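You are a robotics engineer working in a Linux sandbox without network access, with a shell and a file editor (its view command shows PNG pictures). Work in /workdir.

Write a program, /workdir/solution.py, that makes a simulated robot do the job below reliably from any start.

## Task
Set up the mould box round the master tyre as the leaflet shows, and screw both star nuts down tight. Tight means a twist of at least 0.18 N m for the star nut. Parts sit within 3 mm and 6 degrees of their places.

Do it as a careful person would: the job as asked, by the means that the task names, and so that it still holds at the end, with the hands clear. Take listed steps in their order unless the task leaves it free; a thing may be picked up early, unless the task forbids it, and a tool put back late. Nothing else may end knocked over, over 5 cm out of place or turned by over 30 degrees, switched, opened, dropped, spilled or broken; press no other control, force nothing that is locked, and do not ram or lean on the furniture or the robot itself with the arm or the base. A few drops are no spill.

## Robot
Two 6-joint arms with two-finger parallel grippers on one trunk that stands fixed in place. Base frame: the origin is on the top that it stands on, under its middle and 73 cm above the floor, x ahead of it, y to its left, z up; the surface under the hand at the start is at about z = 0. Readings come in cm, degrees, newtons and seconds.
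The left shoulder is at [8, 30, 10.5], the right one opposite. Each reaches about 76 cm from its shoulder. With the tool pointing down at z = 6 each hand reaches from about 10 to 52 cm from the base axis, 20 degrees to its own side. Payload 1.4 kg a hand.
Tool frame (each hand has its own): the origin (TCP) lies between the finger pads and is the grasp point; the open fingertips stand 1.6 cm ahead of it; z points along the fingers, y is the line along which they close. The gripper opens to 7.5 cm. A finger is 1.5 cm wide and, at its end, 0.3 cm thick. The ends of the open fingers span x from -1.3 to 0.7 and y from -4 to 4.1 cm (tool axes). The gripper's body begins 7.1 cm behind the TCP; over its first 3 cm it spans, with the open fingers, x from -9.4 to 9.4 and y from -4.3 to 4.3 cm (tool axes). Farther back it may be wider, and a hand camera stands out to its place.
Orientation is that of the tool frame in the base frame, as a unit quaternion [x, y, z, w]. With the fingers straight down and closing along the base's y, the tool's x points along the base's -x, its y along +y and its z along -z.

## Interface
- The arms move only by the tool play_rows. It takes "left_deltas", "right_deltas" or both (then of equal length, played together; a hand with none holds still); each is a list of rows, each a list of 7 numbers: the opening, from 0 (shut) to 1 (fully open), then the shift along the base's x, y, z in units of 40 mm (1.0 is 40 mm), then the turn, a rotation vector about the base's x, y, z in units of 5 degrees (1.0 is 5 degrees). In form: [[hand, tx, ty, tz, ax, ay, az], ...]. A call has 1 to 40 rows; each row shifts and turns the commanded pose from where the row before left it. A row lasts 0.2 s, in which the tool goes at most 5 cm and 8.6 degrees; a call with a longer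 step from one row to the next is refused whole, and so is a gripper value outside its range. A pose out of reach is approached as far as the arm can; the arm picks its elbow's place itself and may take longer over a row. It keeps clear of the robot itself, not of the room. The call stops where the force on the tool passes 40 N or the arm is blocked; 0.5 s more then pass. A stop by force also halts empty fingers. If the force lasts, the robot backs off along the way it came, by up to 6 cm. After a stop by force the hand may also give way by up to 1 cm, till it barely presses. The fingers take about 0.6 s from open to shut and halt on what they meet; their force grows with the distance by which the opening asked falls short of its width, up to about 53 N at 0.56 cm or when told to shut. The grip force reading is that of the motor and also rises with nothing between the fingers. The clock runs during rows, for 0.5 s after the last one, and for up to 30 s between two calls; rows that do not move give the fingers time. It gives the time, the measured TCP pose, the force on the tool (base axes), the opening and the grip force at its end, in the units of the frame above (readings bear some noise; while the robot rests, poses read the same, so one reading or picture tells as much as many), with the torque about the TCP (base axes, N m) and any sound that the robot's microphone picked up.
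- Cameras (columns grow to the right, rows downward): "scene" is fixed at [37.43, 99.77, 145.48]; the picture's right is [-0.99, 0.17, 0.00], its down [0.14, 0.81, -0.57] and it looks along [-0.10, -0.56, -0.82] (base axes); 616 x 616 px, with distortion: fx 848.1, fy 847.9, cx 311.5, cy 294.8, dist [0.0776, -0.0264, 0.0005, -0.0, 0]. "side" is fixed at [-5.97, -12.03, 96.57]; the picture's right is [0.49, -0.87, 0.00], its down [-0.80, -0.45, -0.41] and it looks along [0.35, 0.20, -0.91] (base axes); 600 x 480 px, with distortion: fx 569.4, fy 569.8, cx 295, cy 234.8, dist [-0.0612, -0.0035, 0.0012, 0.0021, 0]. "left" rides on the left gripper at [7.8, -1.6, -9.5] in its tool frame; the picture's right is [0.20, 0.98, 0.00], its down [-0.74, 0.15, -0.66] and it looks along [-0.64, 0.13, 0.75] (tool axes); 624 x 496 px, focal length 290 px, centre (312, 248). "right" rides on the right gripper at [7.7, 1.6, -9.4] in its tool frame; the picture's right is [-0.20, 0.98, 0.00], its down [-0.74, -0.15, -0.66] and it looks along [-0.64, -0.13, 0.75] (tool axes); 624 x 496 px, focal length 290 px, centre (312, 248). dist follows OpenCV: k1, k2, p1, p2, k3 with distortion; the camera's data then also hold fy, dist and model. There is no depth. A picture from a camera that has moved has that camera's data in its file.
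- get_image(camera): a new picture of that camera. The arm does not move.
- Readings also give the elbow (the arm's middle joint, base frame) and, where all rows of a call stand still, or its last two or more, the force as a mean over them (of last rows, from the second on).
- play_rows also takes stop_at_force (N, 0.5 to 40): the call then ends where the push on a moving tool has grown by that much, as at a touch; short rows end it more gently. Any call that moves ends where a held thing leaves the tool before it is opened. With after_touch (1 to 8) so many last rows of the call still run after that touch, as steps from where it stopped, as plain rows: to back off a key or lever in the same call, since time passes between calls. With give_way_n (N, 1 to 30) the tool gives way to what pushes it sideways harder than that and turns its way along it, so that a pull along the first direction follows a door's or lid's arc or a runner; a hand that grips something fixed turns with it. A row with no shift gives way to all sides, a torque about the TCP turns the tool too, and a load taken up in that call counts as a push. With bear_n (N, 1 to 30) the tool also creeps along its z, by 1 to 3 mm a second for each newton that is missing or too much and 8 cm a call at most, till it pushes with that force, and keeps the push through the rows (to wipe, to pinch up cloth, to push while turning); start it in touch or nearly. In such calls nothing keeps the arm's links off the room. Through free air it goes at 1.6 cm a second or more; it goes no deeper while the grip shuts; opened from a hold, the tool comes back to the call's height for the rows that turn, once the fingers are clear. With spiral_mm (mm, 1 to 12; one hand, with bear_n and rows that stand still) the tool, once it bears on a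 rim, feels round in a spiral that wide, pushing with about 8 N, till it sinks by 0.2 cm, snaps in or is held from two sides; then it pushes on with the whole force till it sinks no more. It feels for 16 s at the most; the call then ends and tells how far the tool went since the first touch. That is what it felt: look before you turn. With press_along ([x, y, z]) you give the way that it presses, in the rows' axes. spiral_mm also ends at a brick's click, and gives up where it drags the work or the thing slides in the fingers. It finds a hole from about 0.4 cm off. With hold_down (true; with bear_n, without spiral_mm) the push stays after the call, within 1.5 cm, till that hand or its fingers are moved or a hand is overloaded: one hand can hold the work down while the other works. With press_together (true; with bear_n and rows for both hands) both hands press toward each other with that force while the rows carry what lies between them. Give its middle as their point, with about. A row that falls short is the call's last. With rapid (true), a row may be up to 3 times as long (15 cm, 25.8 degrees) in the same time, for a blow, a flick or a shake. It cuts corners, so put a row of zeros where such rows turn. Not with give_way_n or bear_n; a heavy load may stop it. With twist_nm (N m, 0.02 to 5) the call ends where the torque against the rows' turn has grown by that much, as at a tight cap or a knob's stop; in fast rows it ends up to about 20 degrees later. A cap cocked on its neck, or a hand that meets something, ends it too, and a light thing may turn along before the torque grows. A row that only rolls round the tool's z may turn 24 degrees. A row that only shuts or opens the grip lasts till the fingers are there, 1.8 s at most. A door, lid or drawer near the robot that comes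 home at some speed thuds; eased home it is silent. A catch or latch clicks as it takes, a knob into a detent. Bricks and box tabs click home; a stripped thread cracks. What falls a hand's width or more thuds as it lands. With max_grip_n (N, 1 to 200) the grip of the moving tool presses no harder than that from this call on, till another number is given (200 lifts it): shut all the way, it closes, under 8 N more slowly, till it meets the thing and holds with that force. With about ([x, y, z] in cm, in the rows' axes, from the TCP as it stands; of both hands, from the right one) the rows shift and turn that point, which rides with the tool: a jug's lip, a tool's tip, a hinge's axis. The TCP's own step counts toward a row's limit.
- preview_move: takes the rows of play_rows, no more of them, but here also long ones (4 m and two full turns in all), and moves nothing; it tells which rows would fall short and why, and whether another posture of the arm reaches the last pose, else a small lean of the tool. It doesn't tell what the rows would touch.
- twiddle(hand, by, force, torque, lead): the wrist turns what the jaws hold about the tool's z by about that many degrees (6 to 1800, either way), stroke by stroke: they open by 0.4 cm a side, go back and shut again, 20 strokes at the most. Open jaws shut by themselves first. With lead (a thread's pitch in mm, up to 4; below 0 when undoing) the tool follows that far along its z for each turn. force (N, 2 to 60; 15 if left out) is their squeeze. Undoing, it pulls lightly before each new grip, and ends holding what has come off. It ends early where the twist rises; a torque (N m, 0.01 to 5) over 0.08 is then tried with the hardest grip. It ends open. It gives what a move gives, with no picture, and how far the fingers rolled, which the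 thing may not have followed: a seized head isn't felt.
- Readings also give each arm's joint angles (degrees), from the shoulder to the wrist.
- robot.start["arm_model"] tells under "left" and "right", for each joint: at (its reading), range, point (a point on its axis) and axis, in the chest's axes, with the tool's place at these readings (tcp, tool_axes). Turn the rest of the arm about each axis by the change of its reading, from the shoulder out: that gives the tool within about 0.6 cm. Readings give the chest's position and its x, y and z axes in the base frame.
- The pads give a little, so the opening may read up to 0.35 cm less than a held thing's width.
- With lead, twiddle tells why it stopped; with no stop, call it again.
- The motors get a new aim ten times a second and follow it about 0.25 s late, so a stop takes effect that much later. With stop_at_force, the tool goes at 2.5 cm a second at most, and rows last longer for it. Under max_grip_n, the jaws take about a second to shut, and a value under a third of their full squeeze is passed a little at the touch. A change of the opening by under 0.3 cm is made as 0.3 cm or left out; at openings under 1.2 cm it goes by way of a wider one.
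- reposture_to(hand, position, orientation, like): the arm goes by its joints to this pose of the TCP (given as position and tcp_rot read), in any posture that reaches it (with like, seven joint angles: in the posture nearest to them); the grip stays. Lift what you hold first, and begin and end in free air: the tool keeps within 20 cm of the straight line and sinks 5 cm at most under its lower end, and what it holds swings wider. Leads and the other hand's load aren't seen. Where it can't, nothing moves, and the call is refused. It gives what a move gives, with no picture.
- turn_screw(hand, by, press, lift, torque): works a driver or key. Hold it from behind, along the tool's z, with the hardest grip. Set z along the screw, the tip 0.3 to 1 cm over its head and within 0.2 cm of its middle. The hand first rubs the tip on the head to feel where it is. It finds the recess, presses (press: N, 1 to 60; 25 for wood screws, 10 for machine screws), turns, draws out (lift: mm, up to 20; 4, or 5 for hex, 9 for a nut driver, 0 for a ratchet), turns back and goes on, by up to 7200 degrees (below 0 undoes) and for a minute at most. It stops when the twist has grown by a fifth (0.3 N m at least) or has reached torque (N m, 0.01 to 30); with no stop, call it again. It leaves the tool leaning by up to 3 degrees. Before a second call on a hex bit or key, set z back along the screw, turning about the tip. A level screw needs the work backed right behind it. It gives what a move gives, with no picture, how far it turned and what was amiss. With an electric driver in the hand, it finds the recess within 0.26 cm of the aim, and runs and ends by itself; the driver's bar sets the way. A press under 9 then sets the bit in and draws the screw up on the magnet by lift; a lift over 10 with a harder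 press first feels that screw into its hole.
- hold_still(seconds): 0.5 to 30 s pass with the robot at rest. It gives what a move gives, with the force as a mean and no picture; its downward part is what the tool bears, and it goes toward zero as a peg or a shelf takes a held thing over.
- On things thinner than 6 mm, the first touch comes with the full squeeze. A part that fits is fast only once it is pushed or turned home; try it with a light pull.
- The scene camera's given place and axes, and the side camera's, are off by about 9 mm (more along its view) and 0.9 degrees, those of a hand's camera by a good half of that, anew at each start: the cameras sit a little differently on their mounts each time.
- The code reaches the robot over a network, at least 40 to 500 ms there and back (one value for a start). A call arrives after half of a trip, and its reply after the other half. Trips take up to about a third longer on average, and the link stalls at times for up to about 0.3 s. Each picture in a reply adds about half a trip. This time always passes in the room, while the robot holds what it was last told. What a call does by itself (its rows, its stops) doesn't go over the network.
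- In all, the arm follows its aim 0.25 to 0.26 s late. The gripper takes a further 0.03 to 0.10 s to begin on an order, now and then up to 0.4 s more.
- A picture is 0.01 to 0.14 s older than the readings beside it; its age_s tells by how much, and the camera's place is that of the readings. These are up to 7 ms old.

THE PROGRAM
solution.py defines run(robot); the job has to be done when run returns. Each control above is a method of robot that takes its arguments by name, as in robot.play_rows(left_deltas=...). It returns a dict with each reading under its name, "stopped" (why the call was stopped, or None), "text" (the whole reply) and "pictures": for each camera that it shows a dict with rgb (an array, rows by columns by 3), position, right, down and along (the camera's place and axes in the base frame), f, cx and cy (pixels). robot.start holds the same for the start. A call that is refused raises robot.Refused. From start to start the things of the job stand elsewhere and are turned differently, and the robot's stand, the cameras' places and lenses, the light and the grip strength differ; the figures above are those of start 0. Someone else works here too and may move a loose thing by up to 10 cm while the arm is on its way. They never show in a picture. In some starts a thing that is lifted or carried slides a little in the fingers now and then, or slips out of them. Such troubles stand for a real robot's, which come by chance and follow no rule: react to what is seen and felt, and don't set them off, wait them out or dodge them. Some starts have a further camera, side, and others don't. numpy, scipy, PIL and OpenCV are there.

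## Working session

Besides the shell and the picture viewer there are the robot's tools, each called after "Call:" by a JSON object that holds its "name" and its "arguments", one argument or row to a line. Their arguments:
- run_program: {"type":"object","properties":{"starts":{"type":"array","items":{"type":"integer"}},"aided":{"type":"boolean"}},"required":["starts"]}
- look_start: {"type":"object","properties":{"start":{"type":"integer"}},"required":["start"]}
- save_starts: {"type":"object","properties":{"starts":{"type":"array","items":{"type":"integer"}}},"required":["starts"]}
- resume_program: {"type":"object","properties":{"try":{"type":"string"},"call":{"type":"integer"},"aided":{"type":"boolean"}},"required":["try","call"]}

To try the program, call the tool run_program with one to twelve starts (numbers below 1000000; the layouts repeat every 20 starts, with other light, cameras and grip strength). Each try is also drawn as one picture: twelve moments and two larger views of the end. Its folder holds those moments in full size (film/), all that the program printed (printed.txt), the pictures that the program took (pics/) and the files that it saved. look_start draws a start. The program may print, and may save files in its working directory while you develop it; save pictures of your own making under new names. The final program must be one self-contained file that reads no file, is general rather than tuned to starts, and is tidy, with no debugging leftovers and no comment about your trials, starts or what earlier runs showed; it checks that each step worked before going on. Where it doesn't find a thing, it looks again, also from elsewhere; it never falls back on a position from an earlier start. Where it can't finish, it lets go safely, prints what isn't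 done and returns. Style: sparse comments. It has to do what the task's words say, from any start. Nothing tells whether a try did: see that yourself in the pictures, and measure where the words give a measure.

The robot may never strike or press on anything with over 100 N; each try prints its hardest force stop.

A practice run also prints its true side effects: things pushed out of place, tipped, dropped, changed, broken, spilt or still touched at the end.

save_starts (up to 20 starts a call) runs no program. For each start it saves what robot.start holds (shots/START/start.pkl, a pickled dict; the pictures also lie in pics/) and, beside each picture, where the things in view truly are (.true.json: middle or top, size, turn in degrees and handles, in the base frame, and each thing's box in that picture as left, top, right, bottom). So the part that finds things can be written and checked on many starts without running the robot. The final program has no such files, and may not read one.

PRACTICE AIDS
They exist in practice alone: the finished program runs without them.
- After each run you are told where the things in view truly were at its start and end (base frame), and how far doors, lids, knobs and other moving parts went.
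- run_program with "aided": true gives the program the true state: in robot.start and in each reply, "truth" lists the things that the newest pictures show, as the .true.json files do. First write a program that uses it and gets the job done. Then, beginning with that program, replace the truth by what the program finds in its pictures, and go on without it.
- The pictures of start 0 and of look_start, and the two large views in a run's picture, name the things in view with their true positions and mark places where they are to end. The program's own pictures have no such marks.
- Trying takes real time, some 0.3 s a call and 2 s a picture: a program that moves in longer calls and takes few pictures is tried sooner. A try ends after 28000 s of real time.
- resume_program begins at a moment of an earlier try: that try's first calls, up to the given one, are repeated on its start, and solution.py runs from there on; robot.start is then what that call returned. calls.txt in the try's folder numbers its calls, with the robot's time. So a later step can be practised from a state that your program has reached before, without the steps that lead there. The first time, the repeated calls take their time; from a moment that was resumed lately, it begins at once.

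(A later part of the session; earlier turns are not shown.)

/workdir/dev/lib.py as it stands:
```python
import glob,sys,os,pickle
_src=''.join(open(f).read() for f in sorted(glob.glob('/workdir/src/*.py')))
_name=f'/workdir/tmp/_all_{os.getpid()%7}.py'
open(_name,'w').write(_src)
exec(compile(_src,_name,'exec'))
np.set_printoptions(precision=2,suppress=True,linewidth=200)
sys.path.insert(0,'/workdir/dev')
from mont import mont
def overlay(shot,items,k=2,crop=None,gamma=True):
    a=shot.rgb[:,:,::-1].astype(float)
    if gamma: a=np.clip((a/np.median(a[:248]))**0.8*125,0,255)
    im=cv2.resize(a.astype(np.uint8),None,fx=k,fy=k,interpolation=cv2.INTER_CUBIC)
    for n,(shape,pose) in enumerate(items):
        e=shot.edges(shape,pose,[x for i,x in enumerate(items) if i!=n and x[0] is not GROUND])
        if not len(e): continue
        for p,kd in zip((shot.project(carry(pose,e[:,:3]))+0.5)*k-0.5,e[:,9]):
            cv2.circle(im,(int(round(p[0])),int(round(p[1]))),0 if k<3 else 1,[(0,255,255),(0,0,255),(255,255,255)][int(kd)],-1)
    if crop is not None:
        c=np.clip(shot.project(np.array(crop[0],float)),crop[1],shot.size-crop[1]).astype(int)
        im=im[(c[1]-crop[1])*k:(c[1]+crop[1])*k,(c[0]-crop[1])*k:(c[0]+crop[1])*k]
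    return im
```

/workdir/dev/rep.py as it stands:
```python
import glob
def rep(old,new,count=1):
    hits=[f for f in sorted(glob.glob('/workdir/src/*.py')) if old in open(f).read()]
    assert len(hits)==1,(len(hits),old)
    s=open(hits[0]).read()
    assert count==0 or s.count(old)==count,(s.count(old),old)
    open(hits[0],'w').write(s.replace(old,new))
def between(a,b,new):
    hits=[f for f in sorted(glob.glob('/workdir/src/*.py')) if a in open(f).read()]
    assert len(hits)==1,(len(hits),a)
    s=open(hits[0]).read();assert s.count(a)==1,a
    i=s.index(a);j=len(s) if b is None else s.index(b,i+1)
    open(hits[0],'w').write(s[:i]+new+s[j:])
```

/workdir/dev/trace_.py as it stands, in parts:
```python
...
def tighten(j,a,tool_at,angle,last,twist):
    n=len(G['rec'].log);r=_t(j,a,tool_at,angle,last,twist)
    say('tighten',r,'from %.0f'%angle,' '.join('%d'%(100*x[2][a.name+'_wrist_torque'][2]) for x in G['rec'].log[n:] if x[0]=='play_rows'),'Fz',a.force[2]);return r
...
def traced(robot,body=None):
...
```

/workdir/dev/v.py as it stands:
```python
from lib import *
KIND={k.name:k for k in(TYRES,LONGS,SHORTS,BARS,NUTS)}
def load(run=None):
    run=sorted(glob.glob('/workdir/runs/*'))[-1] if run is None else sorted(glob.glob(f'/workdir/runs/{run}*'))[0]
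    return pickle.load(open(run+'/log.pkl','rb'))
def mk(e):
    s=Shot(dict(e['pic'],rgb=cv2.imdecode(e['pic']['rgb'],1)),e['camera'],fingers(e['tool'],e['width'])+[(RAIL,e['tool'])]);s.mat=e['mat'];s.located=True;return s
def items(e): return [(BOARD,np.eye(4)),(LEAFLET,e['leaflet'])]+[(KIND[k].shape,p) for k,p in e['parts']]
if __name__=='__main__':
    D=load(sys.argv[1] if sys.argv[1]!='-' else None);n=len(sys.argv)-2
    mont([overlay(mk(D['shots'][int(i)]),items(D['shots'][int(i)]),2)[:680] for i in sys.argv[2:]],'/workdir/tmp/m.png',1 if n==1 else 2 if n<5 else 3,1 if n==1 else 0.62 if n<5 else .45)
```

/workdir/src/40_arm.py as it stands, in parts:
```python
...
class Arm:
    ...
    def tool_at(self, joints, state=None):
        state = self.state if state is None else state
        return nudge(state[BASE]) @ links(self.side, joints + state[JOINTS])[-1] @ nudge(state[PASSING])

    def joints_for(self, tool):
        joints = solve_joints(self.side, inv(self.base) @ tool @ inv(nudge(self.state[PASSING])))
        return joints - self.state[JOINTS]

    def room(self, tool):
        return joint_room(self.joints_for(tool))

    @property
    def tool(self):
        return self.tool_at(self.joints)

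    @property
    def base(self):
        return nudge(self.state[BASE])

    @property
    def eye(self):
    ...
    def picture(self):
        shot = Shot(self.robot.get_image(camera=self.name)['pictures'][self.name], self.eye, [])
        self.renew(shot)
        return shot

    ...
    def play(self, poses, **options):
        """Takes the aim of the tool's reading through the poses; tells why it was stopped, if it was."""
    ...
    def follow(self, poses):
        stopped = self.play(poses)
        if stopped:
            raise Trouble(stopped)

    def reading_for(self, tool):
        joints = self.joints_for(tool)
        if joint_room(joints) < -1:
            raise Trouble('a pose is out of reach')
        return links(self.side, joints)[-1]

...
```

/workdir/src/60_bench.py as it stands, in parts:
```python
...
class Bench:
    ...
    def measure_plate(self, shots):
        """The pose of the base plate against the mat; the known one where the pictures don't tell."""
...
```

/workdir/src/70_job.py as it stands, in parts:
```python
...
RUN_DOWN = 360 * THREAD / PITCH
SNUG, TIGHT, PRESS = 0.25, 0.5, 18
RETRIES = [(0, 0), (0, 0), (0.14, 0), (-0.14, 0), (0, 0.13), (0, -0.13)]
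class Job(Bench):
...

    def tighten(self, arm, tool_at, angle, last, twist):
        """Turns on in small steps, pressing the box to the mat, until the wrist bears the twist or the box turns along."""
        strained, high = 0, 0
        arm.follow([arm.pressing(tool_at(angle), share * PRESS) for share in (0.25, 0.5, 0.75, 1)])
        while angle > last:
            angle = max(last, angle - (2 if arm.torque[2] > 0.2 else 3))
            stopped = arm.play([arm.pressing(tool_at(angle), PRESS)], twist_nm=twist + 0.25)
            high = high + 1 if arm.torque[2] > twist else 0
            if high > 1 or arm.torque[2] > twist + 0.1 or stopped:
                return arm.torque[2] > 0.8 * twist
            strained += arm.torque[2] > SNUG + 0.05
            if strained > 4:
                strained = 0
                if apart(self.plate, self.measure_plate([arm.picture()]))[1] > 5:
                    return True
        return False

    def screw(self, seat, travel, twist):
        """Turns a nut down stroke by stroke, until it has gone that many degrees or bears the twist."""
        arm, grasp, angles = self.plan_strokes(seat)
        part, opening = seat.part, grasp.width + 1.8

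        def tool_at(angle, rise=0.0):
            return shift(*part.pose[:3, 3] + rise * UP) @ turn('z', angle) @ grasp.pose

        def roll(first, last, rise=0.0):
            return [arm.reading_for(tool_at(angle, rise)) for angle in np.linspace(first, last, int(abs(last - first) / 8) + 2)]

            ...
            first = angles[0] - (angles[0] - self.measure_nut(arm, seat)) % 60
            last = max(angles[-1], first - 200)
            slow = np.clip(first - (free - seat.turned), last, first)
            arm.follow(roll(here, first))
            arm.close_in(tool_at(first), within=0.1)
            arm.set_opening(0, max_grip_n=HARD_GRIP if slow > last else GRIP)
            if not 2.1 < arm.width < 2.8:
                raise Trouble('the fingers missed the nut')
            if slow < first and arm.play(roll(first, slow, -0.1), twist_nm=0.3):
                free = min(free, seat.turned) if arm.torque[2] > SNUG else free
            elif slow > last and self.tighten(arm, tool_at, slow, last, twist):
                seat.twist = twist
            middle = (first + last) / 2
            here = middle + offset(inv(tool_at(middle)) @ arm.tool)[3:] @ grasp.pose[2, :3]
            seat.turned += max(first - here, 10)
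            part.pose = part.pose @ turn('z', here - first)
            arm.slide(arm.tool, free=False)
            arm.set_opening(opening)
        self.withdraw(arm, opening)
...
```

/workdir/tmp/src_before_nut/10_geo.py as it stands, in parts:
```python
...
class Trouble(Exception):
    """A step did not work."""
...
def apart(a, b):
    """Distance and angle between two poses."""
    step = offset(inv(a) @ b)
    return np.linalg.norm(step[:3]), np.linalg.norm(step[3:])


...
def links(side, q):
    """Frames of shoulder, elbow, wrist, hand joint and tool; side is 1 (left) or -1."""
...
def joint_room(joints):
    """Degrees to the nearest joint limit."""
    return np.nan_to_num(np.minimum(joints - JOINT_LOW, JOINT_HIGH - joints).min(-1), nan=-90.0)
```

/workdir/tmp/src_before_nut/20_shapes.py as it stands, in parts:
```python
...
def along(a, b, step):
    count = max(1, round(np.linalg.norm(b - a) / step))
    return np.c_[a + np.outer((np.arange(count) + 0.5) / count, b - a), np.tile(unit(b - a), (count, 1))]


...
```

```bash
cd /workdir/dev; cat > /tmp/e.py <<'EOF'
from rep import *
between('''    def reading_for(self, tool):''','''    @property
    def aimed(self):''','''    def reading_for(self, tool, press=0.0):
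        """The aim for a pose; with press (N), the soft joints push straight down on what holds the tool there."""
        joints = self.joints_for(tool)
        if joint_room(joints) < -1:
            raise Trouble('a pose is out of reach')
        if press:
            levers = np.array([(self.tool_at(joints + 0.01 * e) - tool)[2, 3] for e in np.eye(6)]) / np.radians(1)
            joints = joints - SOFTNESS * levers * press
        return links(self.side, joints)[-1]

''')
between('''    def tighten(self''','''    def screw(self''','''    def tighten(self, arm, tool_at, angle, last, twist):
        """Turns on in small steps until the wrist bears the twist or the box turns along."""
        strained, high = 0, 0
        while angle > last:
            angle = max(last, angle - (2 if arm.torque[2] > twist - 0.3 else 3))
            stopped = arm.play([arm.reading_for(tool_at(angle), PRESS)], twist_nm=twist + 0.25)
            high = high + 1 if arm.torque[2] > twist else 0
            if high > 1 or arm.torque[2] > twist + 0.1 or stopped:
                return arm.torque[2] > 0.8 * twist
            strained += arm.torque[2] > SNUG
            if strained > 6:
                strained = 0
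                if apart(self.plate, self.measure_plate([arm.picture()]))[1] > 6:
                    return True
        return False

''')
rep('''        def roll(first, last, rise=0.0):
            return [arm.reading_for(tool_at(angle, rise)) for angle''','''        def roll(first, last, press=0.0):
            return [arm.reading_for(tool_at(angle), press) for angle''')
rep('''            if slow < first and arm.play(roll(first, slow, -0.1), twist_nm=0.3):
                free = min(free, seat.turned) if arm.torque[2] > SNUG else free
''','''            # Pressing the box to the mat keeps it from turning along.
            press = PRESS if slow > last else 0.6 * PRESS if seat.turned > 360 else 1
            arm.follow([arm.reading_for(tool_at(first), share * press) for share in (0.3, 0.6, 1)])
            if slow < first and arm.play(roll(first, slow, press), twist_nm=0.35):
                free = min(free, seat.turned) if arm.torque[2] > 0.7 * SNUG else free
''')
rep("SNUG, TIGHT, PRESS = 0.25, 0.5, 18","SNUG, TIGHT, PRESS = 0.35, 0.55, 18")
EOF
PYTHONPATH=. python /tmp/e.py; cd ..; cat > solution.py <<'EOF'
import sys; sys.path.insert(0,'/workdir/dev')
from trace_ import *
def run(robot): traced(robot)
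EOF
sed -n '/take tyre/,/take long/p' runs/027_start14/log.txt | cut -c1-200 | head -50; echo; sed -n '/take tyre/,/take long/p' runs/027_start6/log.txt | cut -c1-200 | head -14;echo; sed -n '/take tyre/,/take long/p' runs/027_start11/log.txt | cut -c1-200 | head -14
```

```text
  37   76s  take tyre
  39   84s   locate: True #15 sh0.74 n106/sh0.74 n106 (-0.01 -0.03 0.03 0.08 0.05 -0.35) (11.15 31.61 1.78) yaw102 tilt0.1 TRUE (11.10 31.60 1.80) yaw89 tilt0 
  41   85s   locate: True #16 sh0.81 n110/sh0.79 n109 (0.01 -0.01 0.02 0.07 0.03 -0.32) (11.16 31.60 1.77) yaw101 tilt0.1 TRUE (11.10 31.60 1.80) yaw89 tilt0 
  50   94s   check_hold: #17 sh0.79 n102/sh0.79 n102 (-0.00 0.01 -0.02 0.01 -0.15 0.00) (11.07 31.60 4.17) yaw101 tilt1.0 TRUE (11.00 31.60 4.20) yaw88 tilt1 
  50   94s  first_move: tyre left w4.5 lean-0/-0 -> (0.00 0.00 4.05) yaw-140 tilt0.0 checks8 
  50   94s  place tyre
  53  105s   check_hold: #18 sh0.81 n101/sh0.81 n101 (-0.00 0.01 0.00 0.03 -0.04 0.00) (0.12 0.10 7.46) yaw-139 tilt1.1 TRUE (0.10 0.10 7.50) yaw-152 tilt1 
  56  107s   check_hold: #19 sh0.79 n99/sh0.79 n100 (-0.00 0.01 0.01 -0.00 -0.02 0.00) (-0.03 0.05 6.21) yaw-140 tilt0.1 TRUE (0.00 0.00 6.20) yaw-153 tilt0 
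  66  116s   push: stop at 0.35 (want -0.30) err (0.04 0.05 0.35 0.12 0.03 -0.15) 
Trouble: the tyre does not go into its place
  67  118s  put_back tyre
  69  128s   push: stop at 5.17 (want -0.30) err (0.04 -0.03 5.17 0.69 0.46 -0.66) 
  72  132s  find tyre
  74  135s   look: #20 left True v0.92 sh0.71 n140 st0 
  76  140s   fit_blobs: tyre #20,21 sh0.82 n222 (11.23 31.50 1.73) yaw63 tilt0.1 TRUE (11.20 31.50 1.80) yaw87 tilt0 
  76  140s  first_move: tyre left w4.6 lean-0/0 -> (0.00 0.00 4.05) yaw-100 tilt0.0 checks33 
  76  140s  take tyre
  78  144s   locate: True #22 sh0.51 n92/sh0.54 n94 (0.01 0.01 0.02 -0.03 -0.01 -0.17) (11.24 31.52 1.77) yaw-97 tilt0.0 TRUE (11.20 31.50 1.80) yaw87 tilt0 
  80  145s   locate: True #23 sh0.59 n95/sh0.62 n96 (-0.02 0.02 0.03 -0.07 -0.00 -0.26) (11.22 31.54 1.78) yaw-97 tilt0.1 TRUE (11.20 31.50 1.80) yaw87 tilt0 
  90  155s   check_hold: #24 sh0.84 n90/sh0.84 n89 (-0.01 0.01 -0.00 -0.00 0.01 0.00) (11.06 31.52 4.15) yaw-98 tilt0.7 TRUE (11.00 31.50 4.10) yaw88 tilt1 
  90  155s  first_move: tyre left w4.5 lean0/-0 -> (0.00 0.00 4.05) yaw40 tilt0.0 checks4 
  90  155s  place tyre
  93  165s   check_hold: #25 sh0.84 n105/sh0.82 n103 (-0.02 0.01 0.02 0.03 0.04 0.00) (0.23 0.22 7.46) yaw40 tilt1.4 TRUE (0.20 0.20 7.40) yaw-135 tilt1 
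  96  168s   check_hold: #26 sh0.84 n105/sh0.84 n105 (-0.01 0.02 0.01 0.02 0.02 0.00) (0.01 0.07 6.21) yaw40 tilt0.2 TRUE (0.00 0.10 6.20) yaw-135 tilt0 
 108  178s   push: stop at -0.04 (want -0.30) err (0.11 -0.01 -0.04 -0.04 -0.03 0.20) [6.6s]
 111  182s  inspect 
 115  188s      tyre #27,28 sh0.93 n243/sh0.94 n245  (-0.02 -0.02 4.04) yaw0 tilt0.1 TRUE (0.00 0.00 4.10) yaw-135 tilt0
 115  188s  first_move: long wall left w0.6 lean10/10 -> (3.70 0.00 4.30) yaw-90 tilt0.0 checks2 
 115  188s  take long wall

  51  107s  take tyre
  53  111s   locate: True #20 sh0.75 n106/sh0.73 n105 (-0.01 -0.01 0.02 0.03 -0.07 -0.01) (-13.19 3.30 1.77) yaw7 tilt0.1 TRUE (-13.20 3.30 1.80) yaw74 tilt0 
  55  112s   locate: True #21 sh0.75 n109/sh0.75 n109 (-0.00 -0.00 0.02 0.04 -0.05 -0.02) (-13.19 3.29 1.77) yaw7 tilt0.1 TRUE (-13.20 3.30 1.80) yaw74 tilt0 
Trouble: the fingers missed the tyre
  65  123s  find tyre
  69  129s   fit_blobs: tyre #22,23 sh0.76 n214 (-13.19 3.33 1.77) yaw168 tilt0.2 TRUE (-13.20 3.30 1.80) yaw74 tilt0 
  69  129s  first_move: tyre left w4.6 lean0/0 -> (0.00 0.00 4.05) yaw80 tilt0.0 checks34 
  69  129s  take tyre
  71  134s   locate: True #24 sh0.76 n109/sh0.75 n108 (-0.01 0.01 0.03 -0.08 -0.04 0.02) (-13.20 3.34 1.78) yaw-52 tilt0.1 TRUE (-13.20 3.30 1.80) yaw74 tilt0 
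  73  136s   locate: True #25 sh0.75 n109/sh0.78 n111 (-0.01 -0.00 0.04 -0.04 0.00 -0.09) (-13.21 3.34 1.79) yaw-52 tilt0.0 TRUE (-13.20 3.30 1.80) yaw74 tilt0 
  82  144s   check_hold: #26 sh0.82 n102/sh0.80 n99 (-0.02 0.00 0.03 -0.02 0.06 0.00) (-13.33 3.29 4.70) yaw-52 tilt0.6 TRUE (-13.30 3.30 4.70) yaw74 tilt1 
  82  144s  first_move: tyre left w4.5 lean0/0 -> (0.00 0.00 4.05) yaw80 tilt0.0 checks7 
  82  144s  place tyre
  84  151s   check_hold: #27 sh0.82 n103/sh0.78 n101 (-0.02 -0.00 0.02 -0.01 0.03 0.00) (0.03 -0.35 7.63) yaw79 tilt0.6 TRUE (0.00 -0.40 7.70) yaw-155 tilt1 

  51   97s  take tyre
  53  101s   locate: True #21 sh0.75 n108/sh0.75 n108 (-0.01 -0.03 0.03 0.05 -0.09 0.03) (-9.99 22.60 1.78) yaw13 tilt0.1 TRUE (-10.00 22.60 1.80) yaw-143 tilt0 
  55  102s   locate: True #22 sh0.79 n112/sh0.78 n110 (0.00 0.01 0.02 0.03 -0.04 -0.17) (-9.99 22.62 1.77) yaw13 tilt0.0 TRUE (-10.00 22.60 1.80) yaw-143 tilt0 
Trouble: the fingers missed the tyre
  65  113s  find tyre
  69  118s   fit_blobs: tyre #23,24 sh0.75 n217 (-9.98 22.65 1.75) yaw7 tilt0.3 TRUE (-10.00 22.60 1.80) yaw-143 tilt0 
  69  118s  first_move: tyre left w4.6 lean0/0 -> (0.00 0.00 4.05) yaw-140 tilt0.0 checks40 
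  69  118s  take tyre
  71  120s   locate: True #25 sh0.71 n106/sh0.68 n104 (0.00 -0.01 0.02 0.12 -0.03 0.11) (-9.97 22.64 1.77) yaw67 tilt0.1 TRUE (-10.00 22.60 1.80) yaw-143 tilt0 
  73  122s   locate: True #26 sh0.68 n106/sh0.68 n106 (-0.01 -0.00 0.02 0.06 -0.02 -0.05) (-9.98 22.64 1.77) yaw67 tilt0.1 TRUE (-10.00 22.60 1.80) yaw-143 tilt0 
  82  131s   check_hold: #27 sh0.81 n101/sh0.79 n100 (0.05 0.01 0.07 -0.02 0.05 -0.00) (-10.21 22.56 4.63) yaw68 tilt0.5 TRUE (-10.20 22.60 4.60) yaw-143 tilt0 
  82  131s  first_move: tyre left w4.4 lean0/0 -> (0.00 0.00 4.05) yaw-140 tilt0.0 checks4 
  82  131s  place tyre
  84  139s   check_hold: #28 sh0.79 n99/sh0.79 n99 (-0.01 0.01 0.02 0.00 0.03 0.00) (0.27 -0.02 7.34) yaw-139 tilt0.6 TRUE (0.30 0.00 7.40) yaw10 tilt1 
```

```bash
cd /workdir/dev; cat calls.py | head -20; python calls.py 027_start6 55 66 left | cut -c1-200; python calls.py 027_start11 55 66 left | cut -c1-200;  python calls.py 027_start14 56 70 left | cut -c1-200; sed -n '/^TYRES/,/^class Part/p' ../src/35_parts.py | head -40
```

```text
from v import *
D=load(sys.argv[1]);a,b=int(sys.argv[2]),int(sys.argv[3]);h=sys.argv[4]
for i,(k,ar,r) in enumerate(D['log']):
    if a<=i+1<=b:
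        rows=np.array(ar.get(h+'_deltas',[[0]*7]))
        print(i+1,k[:4],len(rows),'op%.1f'%(rows[0,0]*7.5),rows[:,1:].sum(0)*(4,4,4,5,5,5),r.get(h+'_position'),r.get(h+'_force'),r.get(h+'_wrist_torque'),r.get(h+'_gripper_width'),(r.get('stopped') or '')[:30])
55 get_ 1 op0.0 [0 0 0 0 0 0] None None None None 
56 play 1 op6.6 [-0.02  0.02 -0.5   0.09  0.12 -0.09] [22.96, 18.53, 4.7] [0.7, 0.0, 1.1] [0.05, 0.04, -0.02] 6.59 
57 play 1 op6.6 [ 0.01 -0.02 -0.28  0.03  0.1  -0.11] [22.99, 18.54, 4.42] [0.1, -1.2, 1.0] [0.05, 0.02, 0.03] 6.59 
58 play 1 op6.6 [-0.02 -0.03 -0.45  0.03  0.09 -0.18] [23.0, 18.56, 3.96] [-1.0, -0.3, 0.1] [0.02, 0.01, 0.01] 6.59 
59 play 1 op6.6 [-0.03 -0.05 -0.45 -0.08 -0.14 -0.19] [22.98, 18.53, 3.52] [0.0, -0.6, 2.9] [0.01, 0.03, 0.03] 6.59 
60 play 1 op6.6 [-0.03 -0.04 -0.45 -0.03 -0.04 -0.03] [22.9, 18.51, 3.0] [2.5, -1.0, 1.0] [0.02, 0.03, 0.01] 6.59 
61 play 1 op6.6 [ 0.02 -0.03 -0.1  -0.03 -0.05 -0.04] [22.94, 18.46, 2.94] [-0.6, 1.4, 0.5] [0.0, 0.03, -0.01] 6.59 
62 play 1 op0.0 [0. 0. 0. 0. 0. 0.] [22.95, 18.48, 2.91] [0.8, -0.5, 1.2] [-0.01, -0.04, -0.02] 4.17 
63 play 1 op0.0 [ 0.01  0.09 -0.07  0.12  0.25  0.1 ] [22.99, 18.51, 2.9] [-0.4, 0.2, 2.5] [0.04, -0.11, -0.04] 4.17 
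64 play 1 op6.6 [0. 0. 0. 0. 0. 0.] [22.88, 18.51, 2.75] [-0.3, 0.7, -0.2] [-0.04, -0.03, 0.01] 6.59 
65 play 6 op6.6 [-0.01  0.03  3.33  0.22  0.46 -0.12] [22.86, 18.61, 5.88] [-0.3, 0.0, -0.1] [0.0, -0.01, 0.02] 6.59 
66 play 7 op7.5 [ -3.02   1.89  10.6   -4.3  -16.41 -36.68] [19.93, 20.46, 16.51] [-1.2, -0.4, -2.3] [-0.02, -0.06, 0.1] 7.49 
55 get_ 1 op0.0 [0 0 0 0 0 0] None None None None 
56 play 1 op6.6 [ 0.17  0.06 -0.5  -0.13 -0.08 -0.04] [26.03, 27.77, 4.66] [0.6, 0.4, 1.9] [-0.04, 0.04, -0.03] 6.59 
57 play 1 op6.6 [ 0.09  0.06 -0.34 -0.1   0.02 -0.11] [26.21, 27.88, 4.3] [2.3, 0.3, 1.4] [-0.01, 0.08, -0.02] 6.59 
58 play 1 op6.6 [-0.03 -0.02 -0.45 -0.04 -0.09 -0.06] [26.24, 27.94, 3.93] [-1.1, -0.4, 1.1] [0.02, 0.02, 0.01] 6.59 
59 play 1 op6.6 [-0.06 -0.06 -0.45 -0.06 -0.04 -0.13] [26.1, 27.92, 3.54] [0.0, -0.1, 0.6] [0.02, 0.06, -0.03] 6.59 
60 play 1 op6.6 [ 0.03 -0.05 -0.45 -0.06 -0.1  -0.07] [26.22, 27.88, 3.05] [0.7, 0.3, 2.3] [0.01, 0.05, 0.0] 6.59 
61 play 1 op6.6 [-0.05 -0.03 -0.22 -0.08  0.06 -0.02] [26.14, 27.87, 2.78] [-0.5, 0.6, 2.1] [0.01, 0.05, 0.0] 6.59 
62 play 1 op0.0 [0. 0. 0. 0. 0. 0.] [26.16, 27.85, 2.73] [-3.7, -0.4, 0.3] [0.0, 0.05, 0.06] 4.19 
63 play 1 op0.0 [ 0.05  0.13 -0.01  0.13  0.03  0.27] [26.17, 27.87, 2.73] [-2.8, -0.5, 0.5] [0.02, -0.01, 0.02] 4.19 
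64 play 1 op6.6 [0. 0. 0. 0. 0. 0.] [26.13, 27.91, 2.71] [0.2, 0.0, 0.8] [0.02, 0.06, 0.04] 6.59 
65 play 6 op6.6 [0.02 0.05 3.46 0.   0.   0.13] [26.0, 28.0, 5.98] [-3.1, 0.8, -3.1] [0.01, -0.07, 0.0] 6.59 
66 play 5 op7.5 [ -3.77  -0.15  10.15   1.43 -15.45 -13.38] [22.38, 28.03, 16.02] [2.0, -0.6, -1.8] [-0.04, -0.11, 0.03] 7.48 
56 get_ 1 op0.0 [0 0 0 0 0 0] None None None None 
57 play 1 op0.0 [ 0.01 -0.04 -0.2   0.02 -0.06 -0.02] [35.98, 4.68, 7.1] [1.9, -0.9, -0.5] [0.02, 0.06, 0.0] 4.4 
58 play 1 op0.0 [ 0.03 -0.03 -0.2   0.02 -0.07 -0.01] [36.04, 4.64, 6.98] [1.1, -0.5, -0.3] [-0.03, 0.04, 0.03] 4.4 
59 play 1 op0.0 [-0.    0.01 -0.2   0.1   0.02  0.05] [36.04, 4.63, 6.87] [0.2, -1.4, 1.6] [-0.02, 0.01, 0.02] 4.4 
60 play 1 op0.0 [ 0.    0.02 -0.14  0.05  0.01  0.12] [35.99, 4.68, 6.67] [1.3, -0.3, 0.4] [0.0, 0.03, 0.01] 4.4 
61 play 1 op0.0 [ 0.03 -0.02 -0.31 -0.02  0.03  0.05] [36.06, 4.59, 6.49] [0.8, -1.0, 0.1] [0.03, 0.04, 0.0] 4.4 
62 play 1 op0.0 [-0.01  0.04 -0.23  0.11  0.13  0.05] [35.98, 4.71, 6.17] [1.5, -0.9, 1.3] [0.0, 0.06, -0.04] 4.4 
63 play 1 op0.0 [ 0.04 -0.03 -0.18  0.08  0.07  0.06] [36.11, 4.73, 6.14] [-1.3, 0.9, 0.1] [0.0, 0.05, 0.05] 4.4 
64 play 1 op0.0 [-0.03 -0.04 -0.18  0.11  0.13  0.01] [35.97, 4.65, 5.95] [-0.9, 0.2, -0.3] [-0.02, 0.05, -0.02] 4.4 
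65 play 1 op0.0 [ 0.03  0.   -0.4  -0.01  0.02  0.04] [36.05, 4.59, 5.71] [4.0, -3.2, 0.8] [0.01, 0.03, -0.04] 4.4 
66 play 1 op0.0 [-0.    0.03 -0.4  -0.01  0.02  0.04] [36.06, 4.6, 5.37] [0.0, 0.6, 1.5] [0.07, 0.07, -0.02] 4.4 
67 play 8 op0.0 [-0.03  0.05  3.07 -0.41 -0.46 -0.35] [36.05, 4.7, 7.55] [-0.2, 0.3, -1.9] [0.01, -0.01, -0.01] 4.4 
68 play 40 op0.0 [ 11.25  32.42   1.13  -1.82   2.9  241.54] [47.41, 37.04, 9.55] [5.6, 2.2, 1.1] [-0.01, 0.05, -0.06] 4.4 
69 play 1 op0.0 [-0.05 -0.   -1.5   0.    0.    0.  ] [47.31, 37.14, 7.83] [3.8, 0.9, 1.1] [0.02, 0.05, -0.02] 4.4 
70 play 1 op0.0 [ 0.06  0.02  0.65 -0.57  0.58 -0.65] [47.35, 37.12, 8.32] [-5.6, -2.4, -2.2] [0.03, -0.04, 0.08] 4.4 
TYRES = Kind('tyre', TYRE, pinches([(0, 0, 0)], range(-90, 91, 10), 4.6),
             [turn('z', a) @ flip for a in range(0, 360, 20) for flip in (STILL, DOWN)], [STILL, ON_END], is_dark, (6, 30))
LONGS = Kind('long wall', LONG_WALL, wall_grasps(5.6), HALF_TURNS, [STILL, ON_SIDE, ON_END], is_cream, (7, 75))
SHORTS = Kind('short wall', SHORT_WALL, wall_grasps(3.35), HALF_TURNS, [STILL, ON_SIDE, ON_END], is_orange, (3, 45))
BARS = Kind('bar', BAR, bar_grasps(), HALF_TURNS[:2], [STILL, DOWN, ON_SIDE], is_blue, (8, 100))
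NUTS = Kind('nut', NUT, nut_grasps(), [turn('z', a) for a in range(0, 360, 60)], [STILL, DOWN, ON_END], is_knob, (1.5, 10))


class Part:
```

```bash
cd /workdir; sed -n '/take bar/,/take nut/p' runs/027_start6/log.txt | cut -c1-180 | head -60
```

```text
 381  485s  take bar
 383  492s   locate: True #83 sh0.71 n111/sh0.97 n190 LOOSE(0.05 -0.01 -0.10 0.29 -0.42 0.06) (-4.21 -17.78 1.44) yaw-9 tilt4.4 TRUE (-4.40 -17.80 1.55) yaw171 tilt4 
 385  493s   locate: True #84 sh0.64 n103/sh0.98 n197 LOOSE(-0.00 -0.00 0.02 -0.07 0.01 -0.14) (-4.22 -17.79 1.46) yaw-9 tilt4.3 TRUE (-4.40 -17.80 1.55) yaw171 tilt4 
 393  501s   check_hold: #85 sh0.91 n160/sh0.91 n162 (-0.04 0.01 -0.01 0.06 -0.11 -0.06) (-4.39 -17.57 4.01) yaw-9 tilt3.9 TRUE (-4.50 -17.60 4.05) yaw171 tilt3 
 393  501s  first_move: bar left w3.8 lean14/10 -> (0.00 0.00 6.70) yaw-90 tilt0.0 checks1 
 393  501s  place bar
 395  508s   check_hold: #86 sh0.94 n159/sh0.95 n157 (-0.01 0.01 0.00 0.09 0.10 -0.07) (0.09 -0.24 11.05) yaw-90 tilt0.7 TRUE (0.10 -0.20 11.05) yaw90 tilt1 
 398  510s   check_hold: #87 sh0.92 n165/sh0.94 n162 (-0.01 0.01 -0.01 0.07 0.03 -0.11) (-0.00 -0.02 9.59) yaw-90 tilt0.3 TRUE (0.00 0.00 9.55) yaw90 tilt0 
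 412  522s   push: stop at 0.76 (want -0.30) err (0.01 -0.02 0.76 0.08 -0.20 0.15) [6.5s]
Trouble: the bar does not go into its place
 413  525s  put_back bar
 422  538s   push: stop at 1.89 (want -0.30) err (0.18 -0.03 1.89 -0.25 -0.18 0.06) [11.4s]
 425  542s  find bar
 430  552s   fit_blobs: bar #88,89 sh0.81 n514 (-4.55 -17.37 1.52) yaw-7 tilt3.9 TRUE (-4.60 -17.40 1.45) yaw173 tilt4 
 430  552s  first_move: bar left w3.8 lean4/0 -> (0.00 0.00 6.70) yaw90 tilt0.0 checks2 
 430  552s  take bar
 433  562s   locate: True #90 sh0.73 n122/sh0.97 n204 LOOSE(0.07 -0.00 -0.11 0.32 -0.48 0.03) (-4.48 -17.37 1.42) yaw-7 tilt4.3 TRUE (-4.60 -17.40 1.45) yaw173 tilt4 
 435  564s   locate: True #91 sh0.68 n112/sh0.98 n197 LOOSE(0.01 0.00 0.01 -0.08 0.08 -0.05) (-4.47 -17.37 1.43) yaw-7 tilt4.3 TRUE (-4.60 -17.40 1.45) yaw173 tilt4 
 448  576s   check_hold: #92 sh0.93 n150/sh0.93 n151 (-0.04 0.01 -0.04 0.02 -0.05 0.21) (-4.49 -17.26 4.02) yaw-7 tilt4.0 TRUE (-4.70 -17.30 4.05) yaw173 tilt4 
 448  576s  first_move: bar left w3.8 lean4/-0 -> (0.00 0.00 6.70) yaw90 tilt0.0 checks1 
 448  576s  place bar
Trouble: the bar does not sit in the fingers as it should
 451  584s  put_back bar
 461  596s   push: stop at 1.66 (want -0.30) err (0.32 -0.03 1.63 -0.46 -0.50 0.03) [9.3s]
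 464  600s  find bar
 469  610s   fit_blobs: bar #94,95 sh0.80 n515 (-4.55 -17.37 1.53) yaw-7 tilt3.9 TRUE (-4.60 -17.40 1.45) yaw173 tilt4 
 469  610s  first_move: bar left w3.8 lean4/0 -> (0.00 0.00 6.70) yaw-90 tilt0.0 checks3 
 469  610s  take bar
 472  620s   locate: True #96 sh0.61 n118/sh0.88 n232 LOOSE(0.06 0.00 -0.09 0.27 -0.36 0.04) (-4.49 -17.37 1.44) yaw-7 tilt4.2 TRUE (-4.60 -17.40 1.45) yaw173 tilt4 
 474  622s   locate: True #97 sh0.48 n125/sh0.93 n235 LOOSE(-0.00 -0.00 0.02 0.09 0.08 -0.03) (-4.49 -17.37 1.46) yaw-7 tilt4.1 TRUE (-4.60 -17.40 1.45) yaw173 tilt4 
 487  634s   check_hold: #98 sh0.94 n178/sh0.94 n178 (-0.01 0.01 -0.02 -0.00 -0.05 0.59) (-4.58 -17.26 4.23) yaw-7 tilt3.7 TRUE (-4.70 -17.30 4.25) yaw173 tilt3 
 487  634s  first_move: bar left w3.8 lean4/-0 -> (0.00 0.00 6.70) yaw-90 tilt0.0 checks1 
 487  634s  place bar
 489  640s   check_hold: #99 sh0.88 n168/sh0.88 n168 (-0.01 0.01 -0.01 0.03 0.09 0.53) (-0.00 -0.38 10.78) yaw-90 tilt0.5 TRUE (0.00 -0.30 10.85) yaw90 tilt1 
 491  642s   check_hold: #100 sh0.97 n177/sh0.97 n176 (0.00 0.01 -0.00 0.02 -0.01 0.55) (-0.04 -0.08 9.61) yaw-90 tilt0.5 TRUE (0.00 0.00 9.65) yaw90 tilt1 
 505  654s   push: stop at -0.05 (want -0.30) err (0.04 -0.03 -0.06 0.05 0.05 -0.06) [7.0s]
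 508  657s  inspect 
 512  663s      bar #101,102 sh0.96 n510/sh0.96 n510  (-0.01 0.08 6.72) yaw90 tilt0.1 TRUE (0.00 0.10 6.75) yaw90 tilt0
 512  663s  first_move: nut right w2.7 lean-30/60 -> (0.00 7.20 8.90) yaw60 tilt0.0 checks7 
 512  663s  take nut
```

```bash
cd /workdir; sed -n '/take bar/,/take nut/p' runs/027_start11/log.txt | grep -v locate | cut -c1-180 | head -60; sed -n '/^def bar_grasps/,/^def nut_grasps/p' src/35_parts.py
```

```text
 365  465s  take bar
 379  482s   check_hold: #81 sh0.96 n169/sh0.96 n167 (0.01 0.01 -0.04 -0.05 -0.15 -0.01) (2.64 -13.99 4.89) yaw-9 tilt14.2 TRUE (2.60 -13.70 4.99) yaw-9 tilt14 
 379  482s  first_move: bar left w3.8 lean18/10 -> (0.00 0.00 6.70) yaw-90 tilt0.0 checks1 
 379  482s  place bar
 381  489s   check_hold: #82 sh0.78 n154/sh0.77 n152 (0.02 0.00 -0.02 -0.02 -0.09 -0.03) (-0.30 0.06 10.96) yaw-90 tilt0.6 TRUE (-0.30 0.10 11.05) yaw-90 tilt1 
 384  491s   check_hold: #83 sh0.91 n165/sh0.91 n164 (0.01 0.00 -0.02 -0.06 0.11 0.05) (0.06 -0.04 9.34) yaw-90 tilt0.4 TRUE (0.10 0.00 9.35) yaw-90 tilt1 
 393  499s   push: stop at 0.77 (want -0.30) err (0.01 0.00 0.77 0.33 -0.47 -0.05) [7.7s]
Trouble: the bar does not go into its place
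 394  501s  put_back bar
 410  520s   push: stop at -0.02 (want -0.30) err (-0.04 0.01 -0.02 -0.08 -0.04 0.16) [20.2s]
 413  524s  find bar
 418  534s   fit_blobs: bar #84,85 sh0.97 n531 (2.48 -13.86 1.41) yaw-9 tilt14.1 TRUE (2.50 -13.60 1.39) yaw-9 tilt14 
 418  534s  first_move: bar right w3.8 lean24/20 -> (0.00 0.00 6.70) yaw90 tilt0.0 checks9 
 418  534s  take bar
   >> 432 stopped in row 1 (right hand): the held thing left the tool
Trouble: stopped in row 1 (right hand): the held thing left the tool; the commanded pose is now the measured one
 435  556s  first_move: bar left w3.8 lean24/20 -> (0.00 0.00 6.70) yaw-90 tilt0.0 checks25 
 435  556s  take bar
 440  566s  first_move: bar right w3.8 lean20/20 -> (0.00 0.00 6.70) yaw90 tilt0.0 checks3 
 440  566s  take bar
 454  586s   check_hold: #92 sh0.88 n142/sh0.89 n145 (0.00 -0.01 0.00 0.02 0.07 0.01) (1.85 -13.68 3.50) yaw-9 tilt0.8 TRUE (1.90 -13.70 3.45) yaw-9 tilt1 
 454  586s  first_move: bar right w3.8 lean20/20 -> (0.00 0.00 6.70) yaw90 tilt0.0 checks1 
 454  586s  place bar
 456  592s   check_hold: #93 sh0.88 n149/sh0.88 n148 (-0.00 0.00 0.01 -0.04 -0.08 -0.06) (0.44 0.06 10.64) yaw89 tilt0.7 TRUE (0.50 0.00 10.65) yaw89 tilt1 
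 459  594s   check_hold: #94 sh0.87 n150/sh0.87 n151 (0.00 -0.00 0.00 -0.02 0.11 -0.05) (0.01 0.03 9.65) yaw90 tilt0.2 TRUE (0.00 0.00 9.65) yaw90 tilt0 
 474  606s   push: stop at 0.79 (want -0.30) err (0.11 -0.03 0.79 -0.22 -0.38 0.04) [4.3s]
Trouble: the bar does not go into its place
 475  608s  put_back bar
 490  624s   push: stop at -0.02 (want -0.30) err (0.03 0.03 -0.02 0.03 0.06 -0.04) [12.0s]
 493  628s  find bar
 497  634s   fit_blobs: bar #95,96 sh0.92 n469 (2.11 -13.40 0.93) yaw-9 tilt0.2 TRUE (2.10 -13.40 0.95) yaw-9 tilt0 
 499  638s   fit_blobs: nut #95,97 sh0.84 n95 c0.98 (13.48 -29.11 1.66) yaw155 tilt0.0 TRUE (13.40 -29.10 1.70) yaw65 tilt0 
 499  638s  first_move: bar left w3.8 lean30/30 -> (0.00 0.00 6.70) yaw-90 tilt0.0 checks6 
 499  638s  take bar
 513  659s   check_hold: #100 sh0.81 n142/sh0.85 n146 (-0.01 -0.00 -0.01 -0.04 0.06 -0.02) (1.96 -13.08 3.02) yaw-9 tilt1.4 TRUE (1.90 -13.10 3.05) yaw-9 tilt1 
 513  659s  first_move: bar left w3.8 lean30/30 -> (0.00 0.00 6.70) yaw-90 tilt0.0 checks1 
 513  659s  place bar
 515  665s   check_hold: #101 sh0.74 n136/sh0.85 n145 (0.00 -0.00 -0.01 -0.04 0.02 0.03) (0.11 -0.25 11.03) yaw-90 tilt1.8 TRUE (0.10 -0.30 11.05) yaw-90 tilt2 
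 518  667s   check_hold: #102 sh0.74 n136/sh0.76 n137 (0.01 -0.00 -0.01 -0.03 0.07 0.01) (0.00 0.14 9.56) yaw-90 tilt0.3 TRUE (0.00 0.10 9.55) yaw-90 tilt0 
 536  682s   push: stop at -0.03 (want -0.30) err (-0.02 0.10 -0.03 0.17 -0.01 0.19) [7.5s]
 539  685s  inspect 
 543  692s      bar #103,104 sh0.92 n502/sh0.92 n501  (0.04 0.07 6.75) yaw90 tilt0.2 TRUE (0.00 0.10 6.75) yaw-90 tilt0
 543  692s  first_move: nut right w2.4 lean30/30 -> (0.00 7.20 8.90) yaw-40 tilt0.0 checks6 
 543  692s  take nut
def bar_grasps():
    spots = [(x, 0.6, abs(x) / 2) for x in (0, 1.5, -1.5, 3, -3, 6, -6)]
    return pinches(spots, range(-30, 51, 10), 3.8, floor=0.1)


# Colours are given as red, blue and brightness against the mat's, on a logarithmic scale.

def is_dark(red, blue, bright):
    return (red > 0.07) & (red - blue > 0.1) & (red - blue < 0.5) & (bright < 0.05) | (bright < -1.3) & (abs(red - blue) < 0.6)


def is_cream(red, blue, bright):
    return (red > 0.1) & (red - blue > 0.27) & (red - blue < 0.58) & (bright > -0.25)


def is_orange(red, blue, bright):
    return (red - blue > 1.15) & (bright > -1.3)


def is_blue(red, blue, bright):
    return (blue - red > 0.35) & (bright > -1.6)


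def is_knob(red, blue, bright):
    brass = ((red - blue > 0.95) & (red < 0.7)).astype(np.uint8)
    return is_dark(red, blue, bright) | (cv2.dilate(brass, np.ones((3, 3), np.uint8)) > 0)


TYRES = Kind('tyre', TYRE, pinches([(0, 0, 0)], range(-90, 91, 10), 4.6),
             [turn('z', a) @ flip for a in range(0, 360, 20) for flip in (STILL, DOWN)], [STILL, ON_END], is_dark, (6, 30))
LONGS = Kind('long wall', LONG_WALL, wall_grasps(5.6), HALF_TURNS, [STILL, ON_SIDE, ON_END], is_cream, (7, 75))
SHORTS = Kind('short wall', SHORT_WALL, wall_grasps(3.35), HALF_TURNS, [STILL, ON_SIDE, ON_END], is_orange, (3, 45))
BARS = Kind('bar', BAR, bar_grasps(), HALF_TURNS[:2], [STILL, DOWN, ON_SIDE], is_blue, (8, 100))
NUTS = Kind('nut', NUT, nut_grasps(), [turn('z', a) for a in range(0, 360, 60)], [STILL, DOWN, ON_END], is_knob, (1.5, 10))


class Part:
    """A loose part. Its pose is None while it is lost, and in_hand is its pose in the tool that holds it."""

    def __init__(self, kind, pose=None):
        self.kind, self.shape, self.pose = kind, kind.shape, pose
        self.in_hand, self.grasp, self.taken_at, self.last_seen = None, None, None, None
        self.failures, self.unseen, self.doubtful = [], 0, False

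    def clamped(self, in_hand):
        """The nearest pose in the tool that the finger pads allow."""
        return nudge(offset(in_hand @ self.grasp.pose) * (1, 0, 1, 0, 1, 0)) @ inv(self.grasp.pose)

    def lose(self):
        self.last_seen = self.last_seen if self.pose is None else self.pose[:3, 3]
        self.pose, self.in_hand = None, None


class Seat:
    """A place for a part. On its way in, the part meets guides at the heights of the gates.

    It may be let go with one of the tilts, and then tips into place.
    """

    def __init__(self, kind, pose, gates=(), turns=(0,), tilts=()):
        self.kind, self.pose, self.gates, self.part = kind, pose, gates, None
        self.turned, self.twist = 0.0, 0.0
        resting = np.array([pose @ turn('z', angle) @ twin for angle in turns for twin in kind.twins])
        self.variants, self.resting = np.vstack([resting @ turn('y', tilt) for tilt in (0, *tilts)]), len(resting)
        lowest = carry_all(self.variants, kind.shape.corners)[..., 2].min(1)
        self.variants[self.resting:, 2, 3] += lowest[0] - lowest[self.resting:]

    def move(self, by):
        self.pose, self.variants = by @ self.pose, by @ self.variants
        if self.part:
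            self.part.pose = by @ self.part.pose

    def miss(self, pose):
        """Distance and angle by which a pose is off this seat."""
        if self.kind in (TYRES, NUTS):
            upright = max(twin[2, 2] * pose[:3, 2] @ self.pose[:3, 2] for twin in self.kind.twins)
            return apart(self.pose, pose)[0], np.degrees(np.arccos(min(upright, 1)))
        return min((apart(self.pose @ twin, pose) for twin in self.kind.twins), key=lambda miss: miss[1])


def levelled(kind, pose):
    """The nearest pose in which the part rests squarely on something."""
    ups = [pose[:3, :3] @ (rest @ twin)[2, :3] for rest in kind.rests for twin in kind.twins]
    pose = about(pose[:3, 3], swing(max(ups, key=lambda up: up[2]), UP)) @ pose
    lowest = carry(pose, kind.shape.corners)[:, 2].min()
    rises = [level - lowest for level in (REST_TOP, RACK_TOP)
             if gap([(kind.shape, shift(z=level - lowest - 0.3) @ pose)], [(BOARD, STILL)], 0.3) < 0.2]
    rise = min([ground_under(pose[:3, 3]) - lowest, *rises], key=abs)
    return shift(z=rise if abs(rise) < 0.45 else 0) @ pose


def refit(shape, guesses, pivot, doubts, shots, things):
    """Fits within a tight doubt and within a loose one, which counts only where it is clearly better."""
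    tight, loose = (Fit(shape, guess, pivot, spread(*doubt), shots, things).solve(count)
                    for guess, doubt, count in zip(guesses, doubts, (400, 3000)))
    return loose if loose.found > tight.found and credit(loose) > credit(tight) + 0.12 else tight


# ---------------------------------------------------------------- finding a part from its colour

Blob = collections.namedtuple('Blob', 'shot where reach weight')
COMPASS = unit(ring(1, 0, count=16))[:, :2]


def find_blobs(shot, kind, scenery, known):
    """Patches of the kind's colour and size that the known things don't account for."""
    mask, dark = kind.colour(*shot.hues), kind in (TYRES, NUTS)
    hidden = shot.cover([*shot.blockers, *scenery, *known])
    on_board = shot.cover([(BOARD, STILL)])
    if dark:
        mask &= ~on_board | (shot.hues[2] < -0.55)
    width = int(np.clip((0.9 if dark else 0.4) * shot.focal / shot.camera[2, 3], 3, 15)) | 1
    mask = (mask & ~hidden).astype(np.uint8)
    mask = cv2.morphologyEx(mask, cv2.MORPH_CLOSE, np.ones((3, 3), np.uint8))
    core = cv2.morphologyEx(mask, cv2.MORPH_OPEN, cv2.getStructuringElement(cv2.MORPH_ELLIPSE, (width, width)))
    count, labels = cv2.connectedComponents(mask & cv2.dilate(core, np.ones((3, 3), np.uint8)))
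    hidden[:3], hidden[-3:], hidden[:, :3], hidden[:, -3:] = True, True, True, True
    blobs = []
    for label in range(1, count):
        pixels = np.argwhere(labels == label)[:, ::-1]
        where = shot.meet(pixels.mean(0), 1.6)
        if where is None or (abs(where[:2] - (3, 0)) > (23, 56)).any():
            continue
        eye = carry(inv(shot.camera), where)
        area = len(pixels) * (eye[2] / shot.focal) ** 2 * unit(eye)[2]
        if kind.area[0] < area < kind.area[1]:
            extent = pixels @ COMPASS.T
            beyond = np.clip(pixels[extent.argmax(0)] + 4 * COMPASS, 0, shot.size - 1).round().astype(int)
            cut, near = (m[beyond[:, 1], beyond[:, 0]] for m in (hidden, on_board))
            blobs.append(Blob(shot, where, extent.max(0) + 0.3, np.where(cut, 0.03, np.where(near, 0.4, 1))))
    return blobs


def guess_poses(kind, blobs, rest, level, count=48, keep=3):
    """Poses near a way of resting, level or tilted, in which the part would fill these blobs."""
    random, corners = np.random.default_rng(0), kind.shape.corners
    corners, tilt = corners[random.permutation(len(corners))[:110]], 0 if level else 1
    poses = np.array([turn('z', random.uniform(0, 360)) @ nudge(random.normal(0, (0, 0, 0, 14, 14, 0)) * tilt) @ rest
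                      for _ in range(count)])
    poses[:, :3, 3] = blobs[-1].where

    def misses(poses):
        points = carry_all(poses, corners)
        air = (points[..., 2] - ground_under(points)).min(1, keepdims=True)
        rows = [air * np.where(air > 0, 1.0, 6.0)]
        for blob in blobs:
            over = (blob.shot.project(points) @ COMPASS.T).max(1) - blob.reach
            rows.append(over * np.where(over > 0, blob.weight, 1) / np.sqrt(1 + abs(over) / 2))
        return np.hstack(rows)

    def jogged(poses, steps):
        poses = poses.copy()
        spins = Rotation.from_rotvec(steps[:, 3:] * (tilt, tilt, 1) / kind.shape.radius)
        poses[:, :3, :3] = spins.as_matrix() @ poses[:, :3, :3]
        poses[:, :3, 3] += steps[:, :3]
        return poses

    for damping in np.geomspace(20, 2, 14):
        miss = misses(poses)
        slope = np.stack([misses(jogged(poses, np.tile(0.03 * e, (count, 1)))) - miss for e in np.eye(6)], 1) / 0.03
        steps = np.linalg.solve(slope @ slope.swapaxes(1, 2) + damping * np.eye(6), -slope @ miss[..., None])
        poses = jogged(poses, np.clip(steps[..., 0], -1.5, 1.5))
    chosen, apart_by = [], 50 if level else 18
    for pose in poses[np.argsort(np.square(misses(poses)).sum(1))]:
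        if len(chosen) < keep and all(apart(pose, other @ twin)[1] > apart_by for other in chosen for twin in kind.twins):
            chosen.append(pose)
    return chosen


NUT_SKIN = np.vstack([ring(r, z, count=12) for r, z in ((0.52, 0.8), (0.95, 0.8), (1.15, 0.25), (0.71, -0.6), (0.52, -0.8))])


def credit(fit):
    """The share of the outline that was found. For a nut, the brass hub and the black bore count too."""
    if fit.shape is not NUT:
        return fit.share
    suits, hollow = [], all(shape.depth(carry(inv(pose), fit.pose[None, :3, 3]))[0] > 0.5 for shape, pose in fit.things)
    for shot in fit.shots:
        eye = carry(inv(fit.pose), shot.camera[:3, 3])
        points = carry(fit.pose, np.r_[NUT_SKIN, ring(0.12, 0.8, count=12)])
        red, blue, bright = (shot.sample(shot.project(points)[None], hue)[0] for hue in shot.hues)
        clear = shot.unhidden(points, [*fit.things, *shot.blockers])
        seen = clear[:-12] & (NUT.first_hit(eye, NUT_SKIN) > 0.99)
        wrong = (seen & ((red - blue > 0.6)[:-12] != (NUT_SKIN[:, 2] < 0))).sum() / (seen.sum() + 1)
        bore = np.clip(0.5 + 0.5 * (bright[:12].mean() - bright[-12:].mean()), 0.5, 1)
        suits.append(np.exp(-3 * wrong) * (bore if hollow and 0.25 < unit(eye)[2] < 0.95 and clear[-12:].all() else 0.9))
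    return fit.share + 0.9 * (np.mean(suits) - 0.85)


def fit_blobs(kind, blobs, things):
    """The best fit of the part's edges among the poses that would fill the blobs."""
    shots, spin = [blob.shot for blob in blobs[::-1]], 20 / kind.shape.radius

    def tried(pose, level, shots, count):
        doubt = (0.25, 0.25, 0.1, 0.5, 0.5, 1.3 * spin) if level else (0.3, 0.3, 0.3, 7, 7, spin)
        fit = Fit(kind.shape, pose, shift(*pose[:3, 3]), spread(*doubt), shots, things).solve(count)
        return fit.found * (0.3 + credit(fit)) * (1.1 if level else 1), fit

    def grounded(pose):
        ray, points = pose[:3, 3] - shots[0].camera[:3, 3], carry(pose, kind.shape.corners)
        return shift(*ray / ray[2] * (ground_under(pose[:3, 3]) - points[:, 2].min())) @ pose

    fits = [tried(levelled(kind, pose) if level else pose, level, shots, 300)
            for level in (True, False) for rest in kind.rests for pose in guess_poses(kind, blobs, rest, level)]
    if kind is NUTS:
        # The knob has the same outline from both ends.
        leaders = [fit.pose @ flip for _, fit in sorted(fits, key=lambda entry: -entry[0])[:4]
                   for flip in (STILL, about((0, 0, 0.25), DOWN))]
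        fits = [tried(grounded(levelled(kind, pose)) if level else pose, level, shots[:1], 1200)
                for pose in leaders for level in (True, False)]
    return max(fits, key=lambda entry: entry[0])[1]
```

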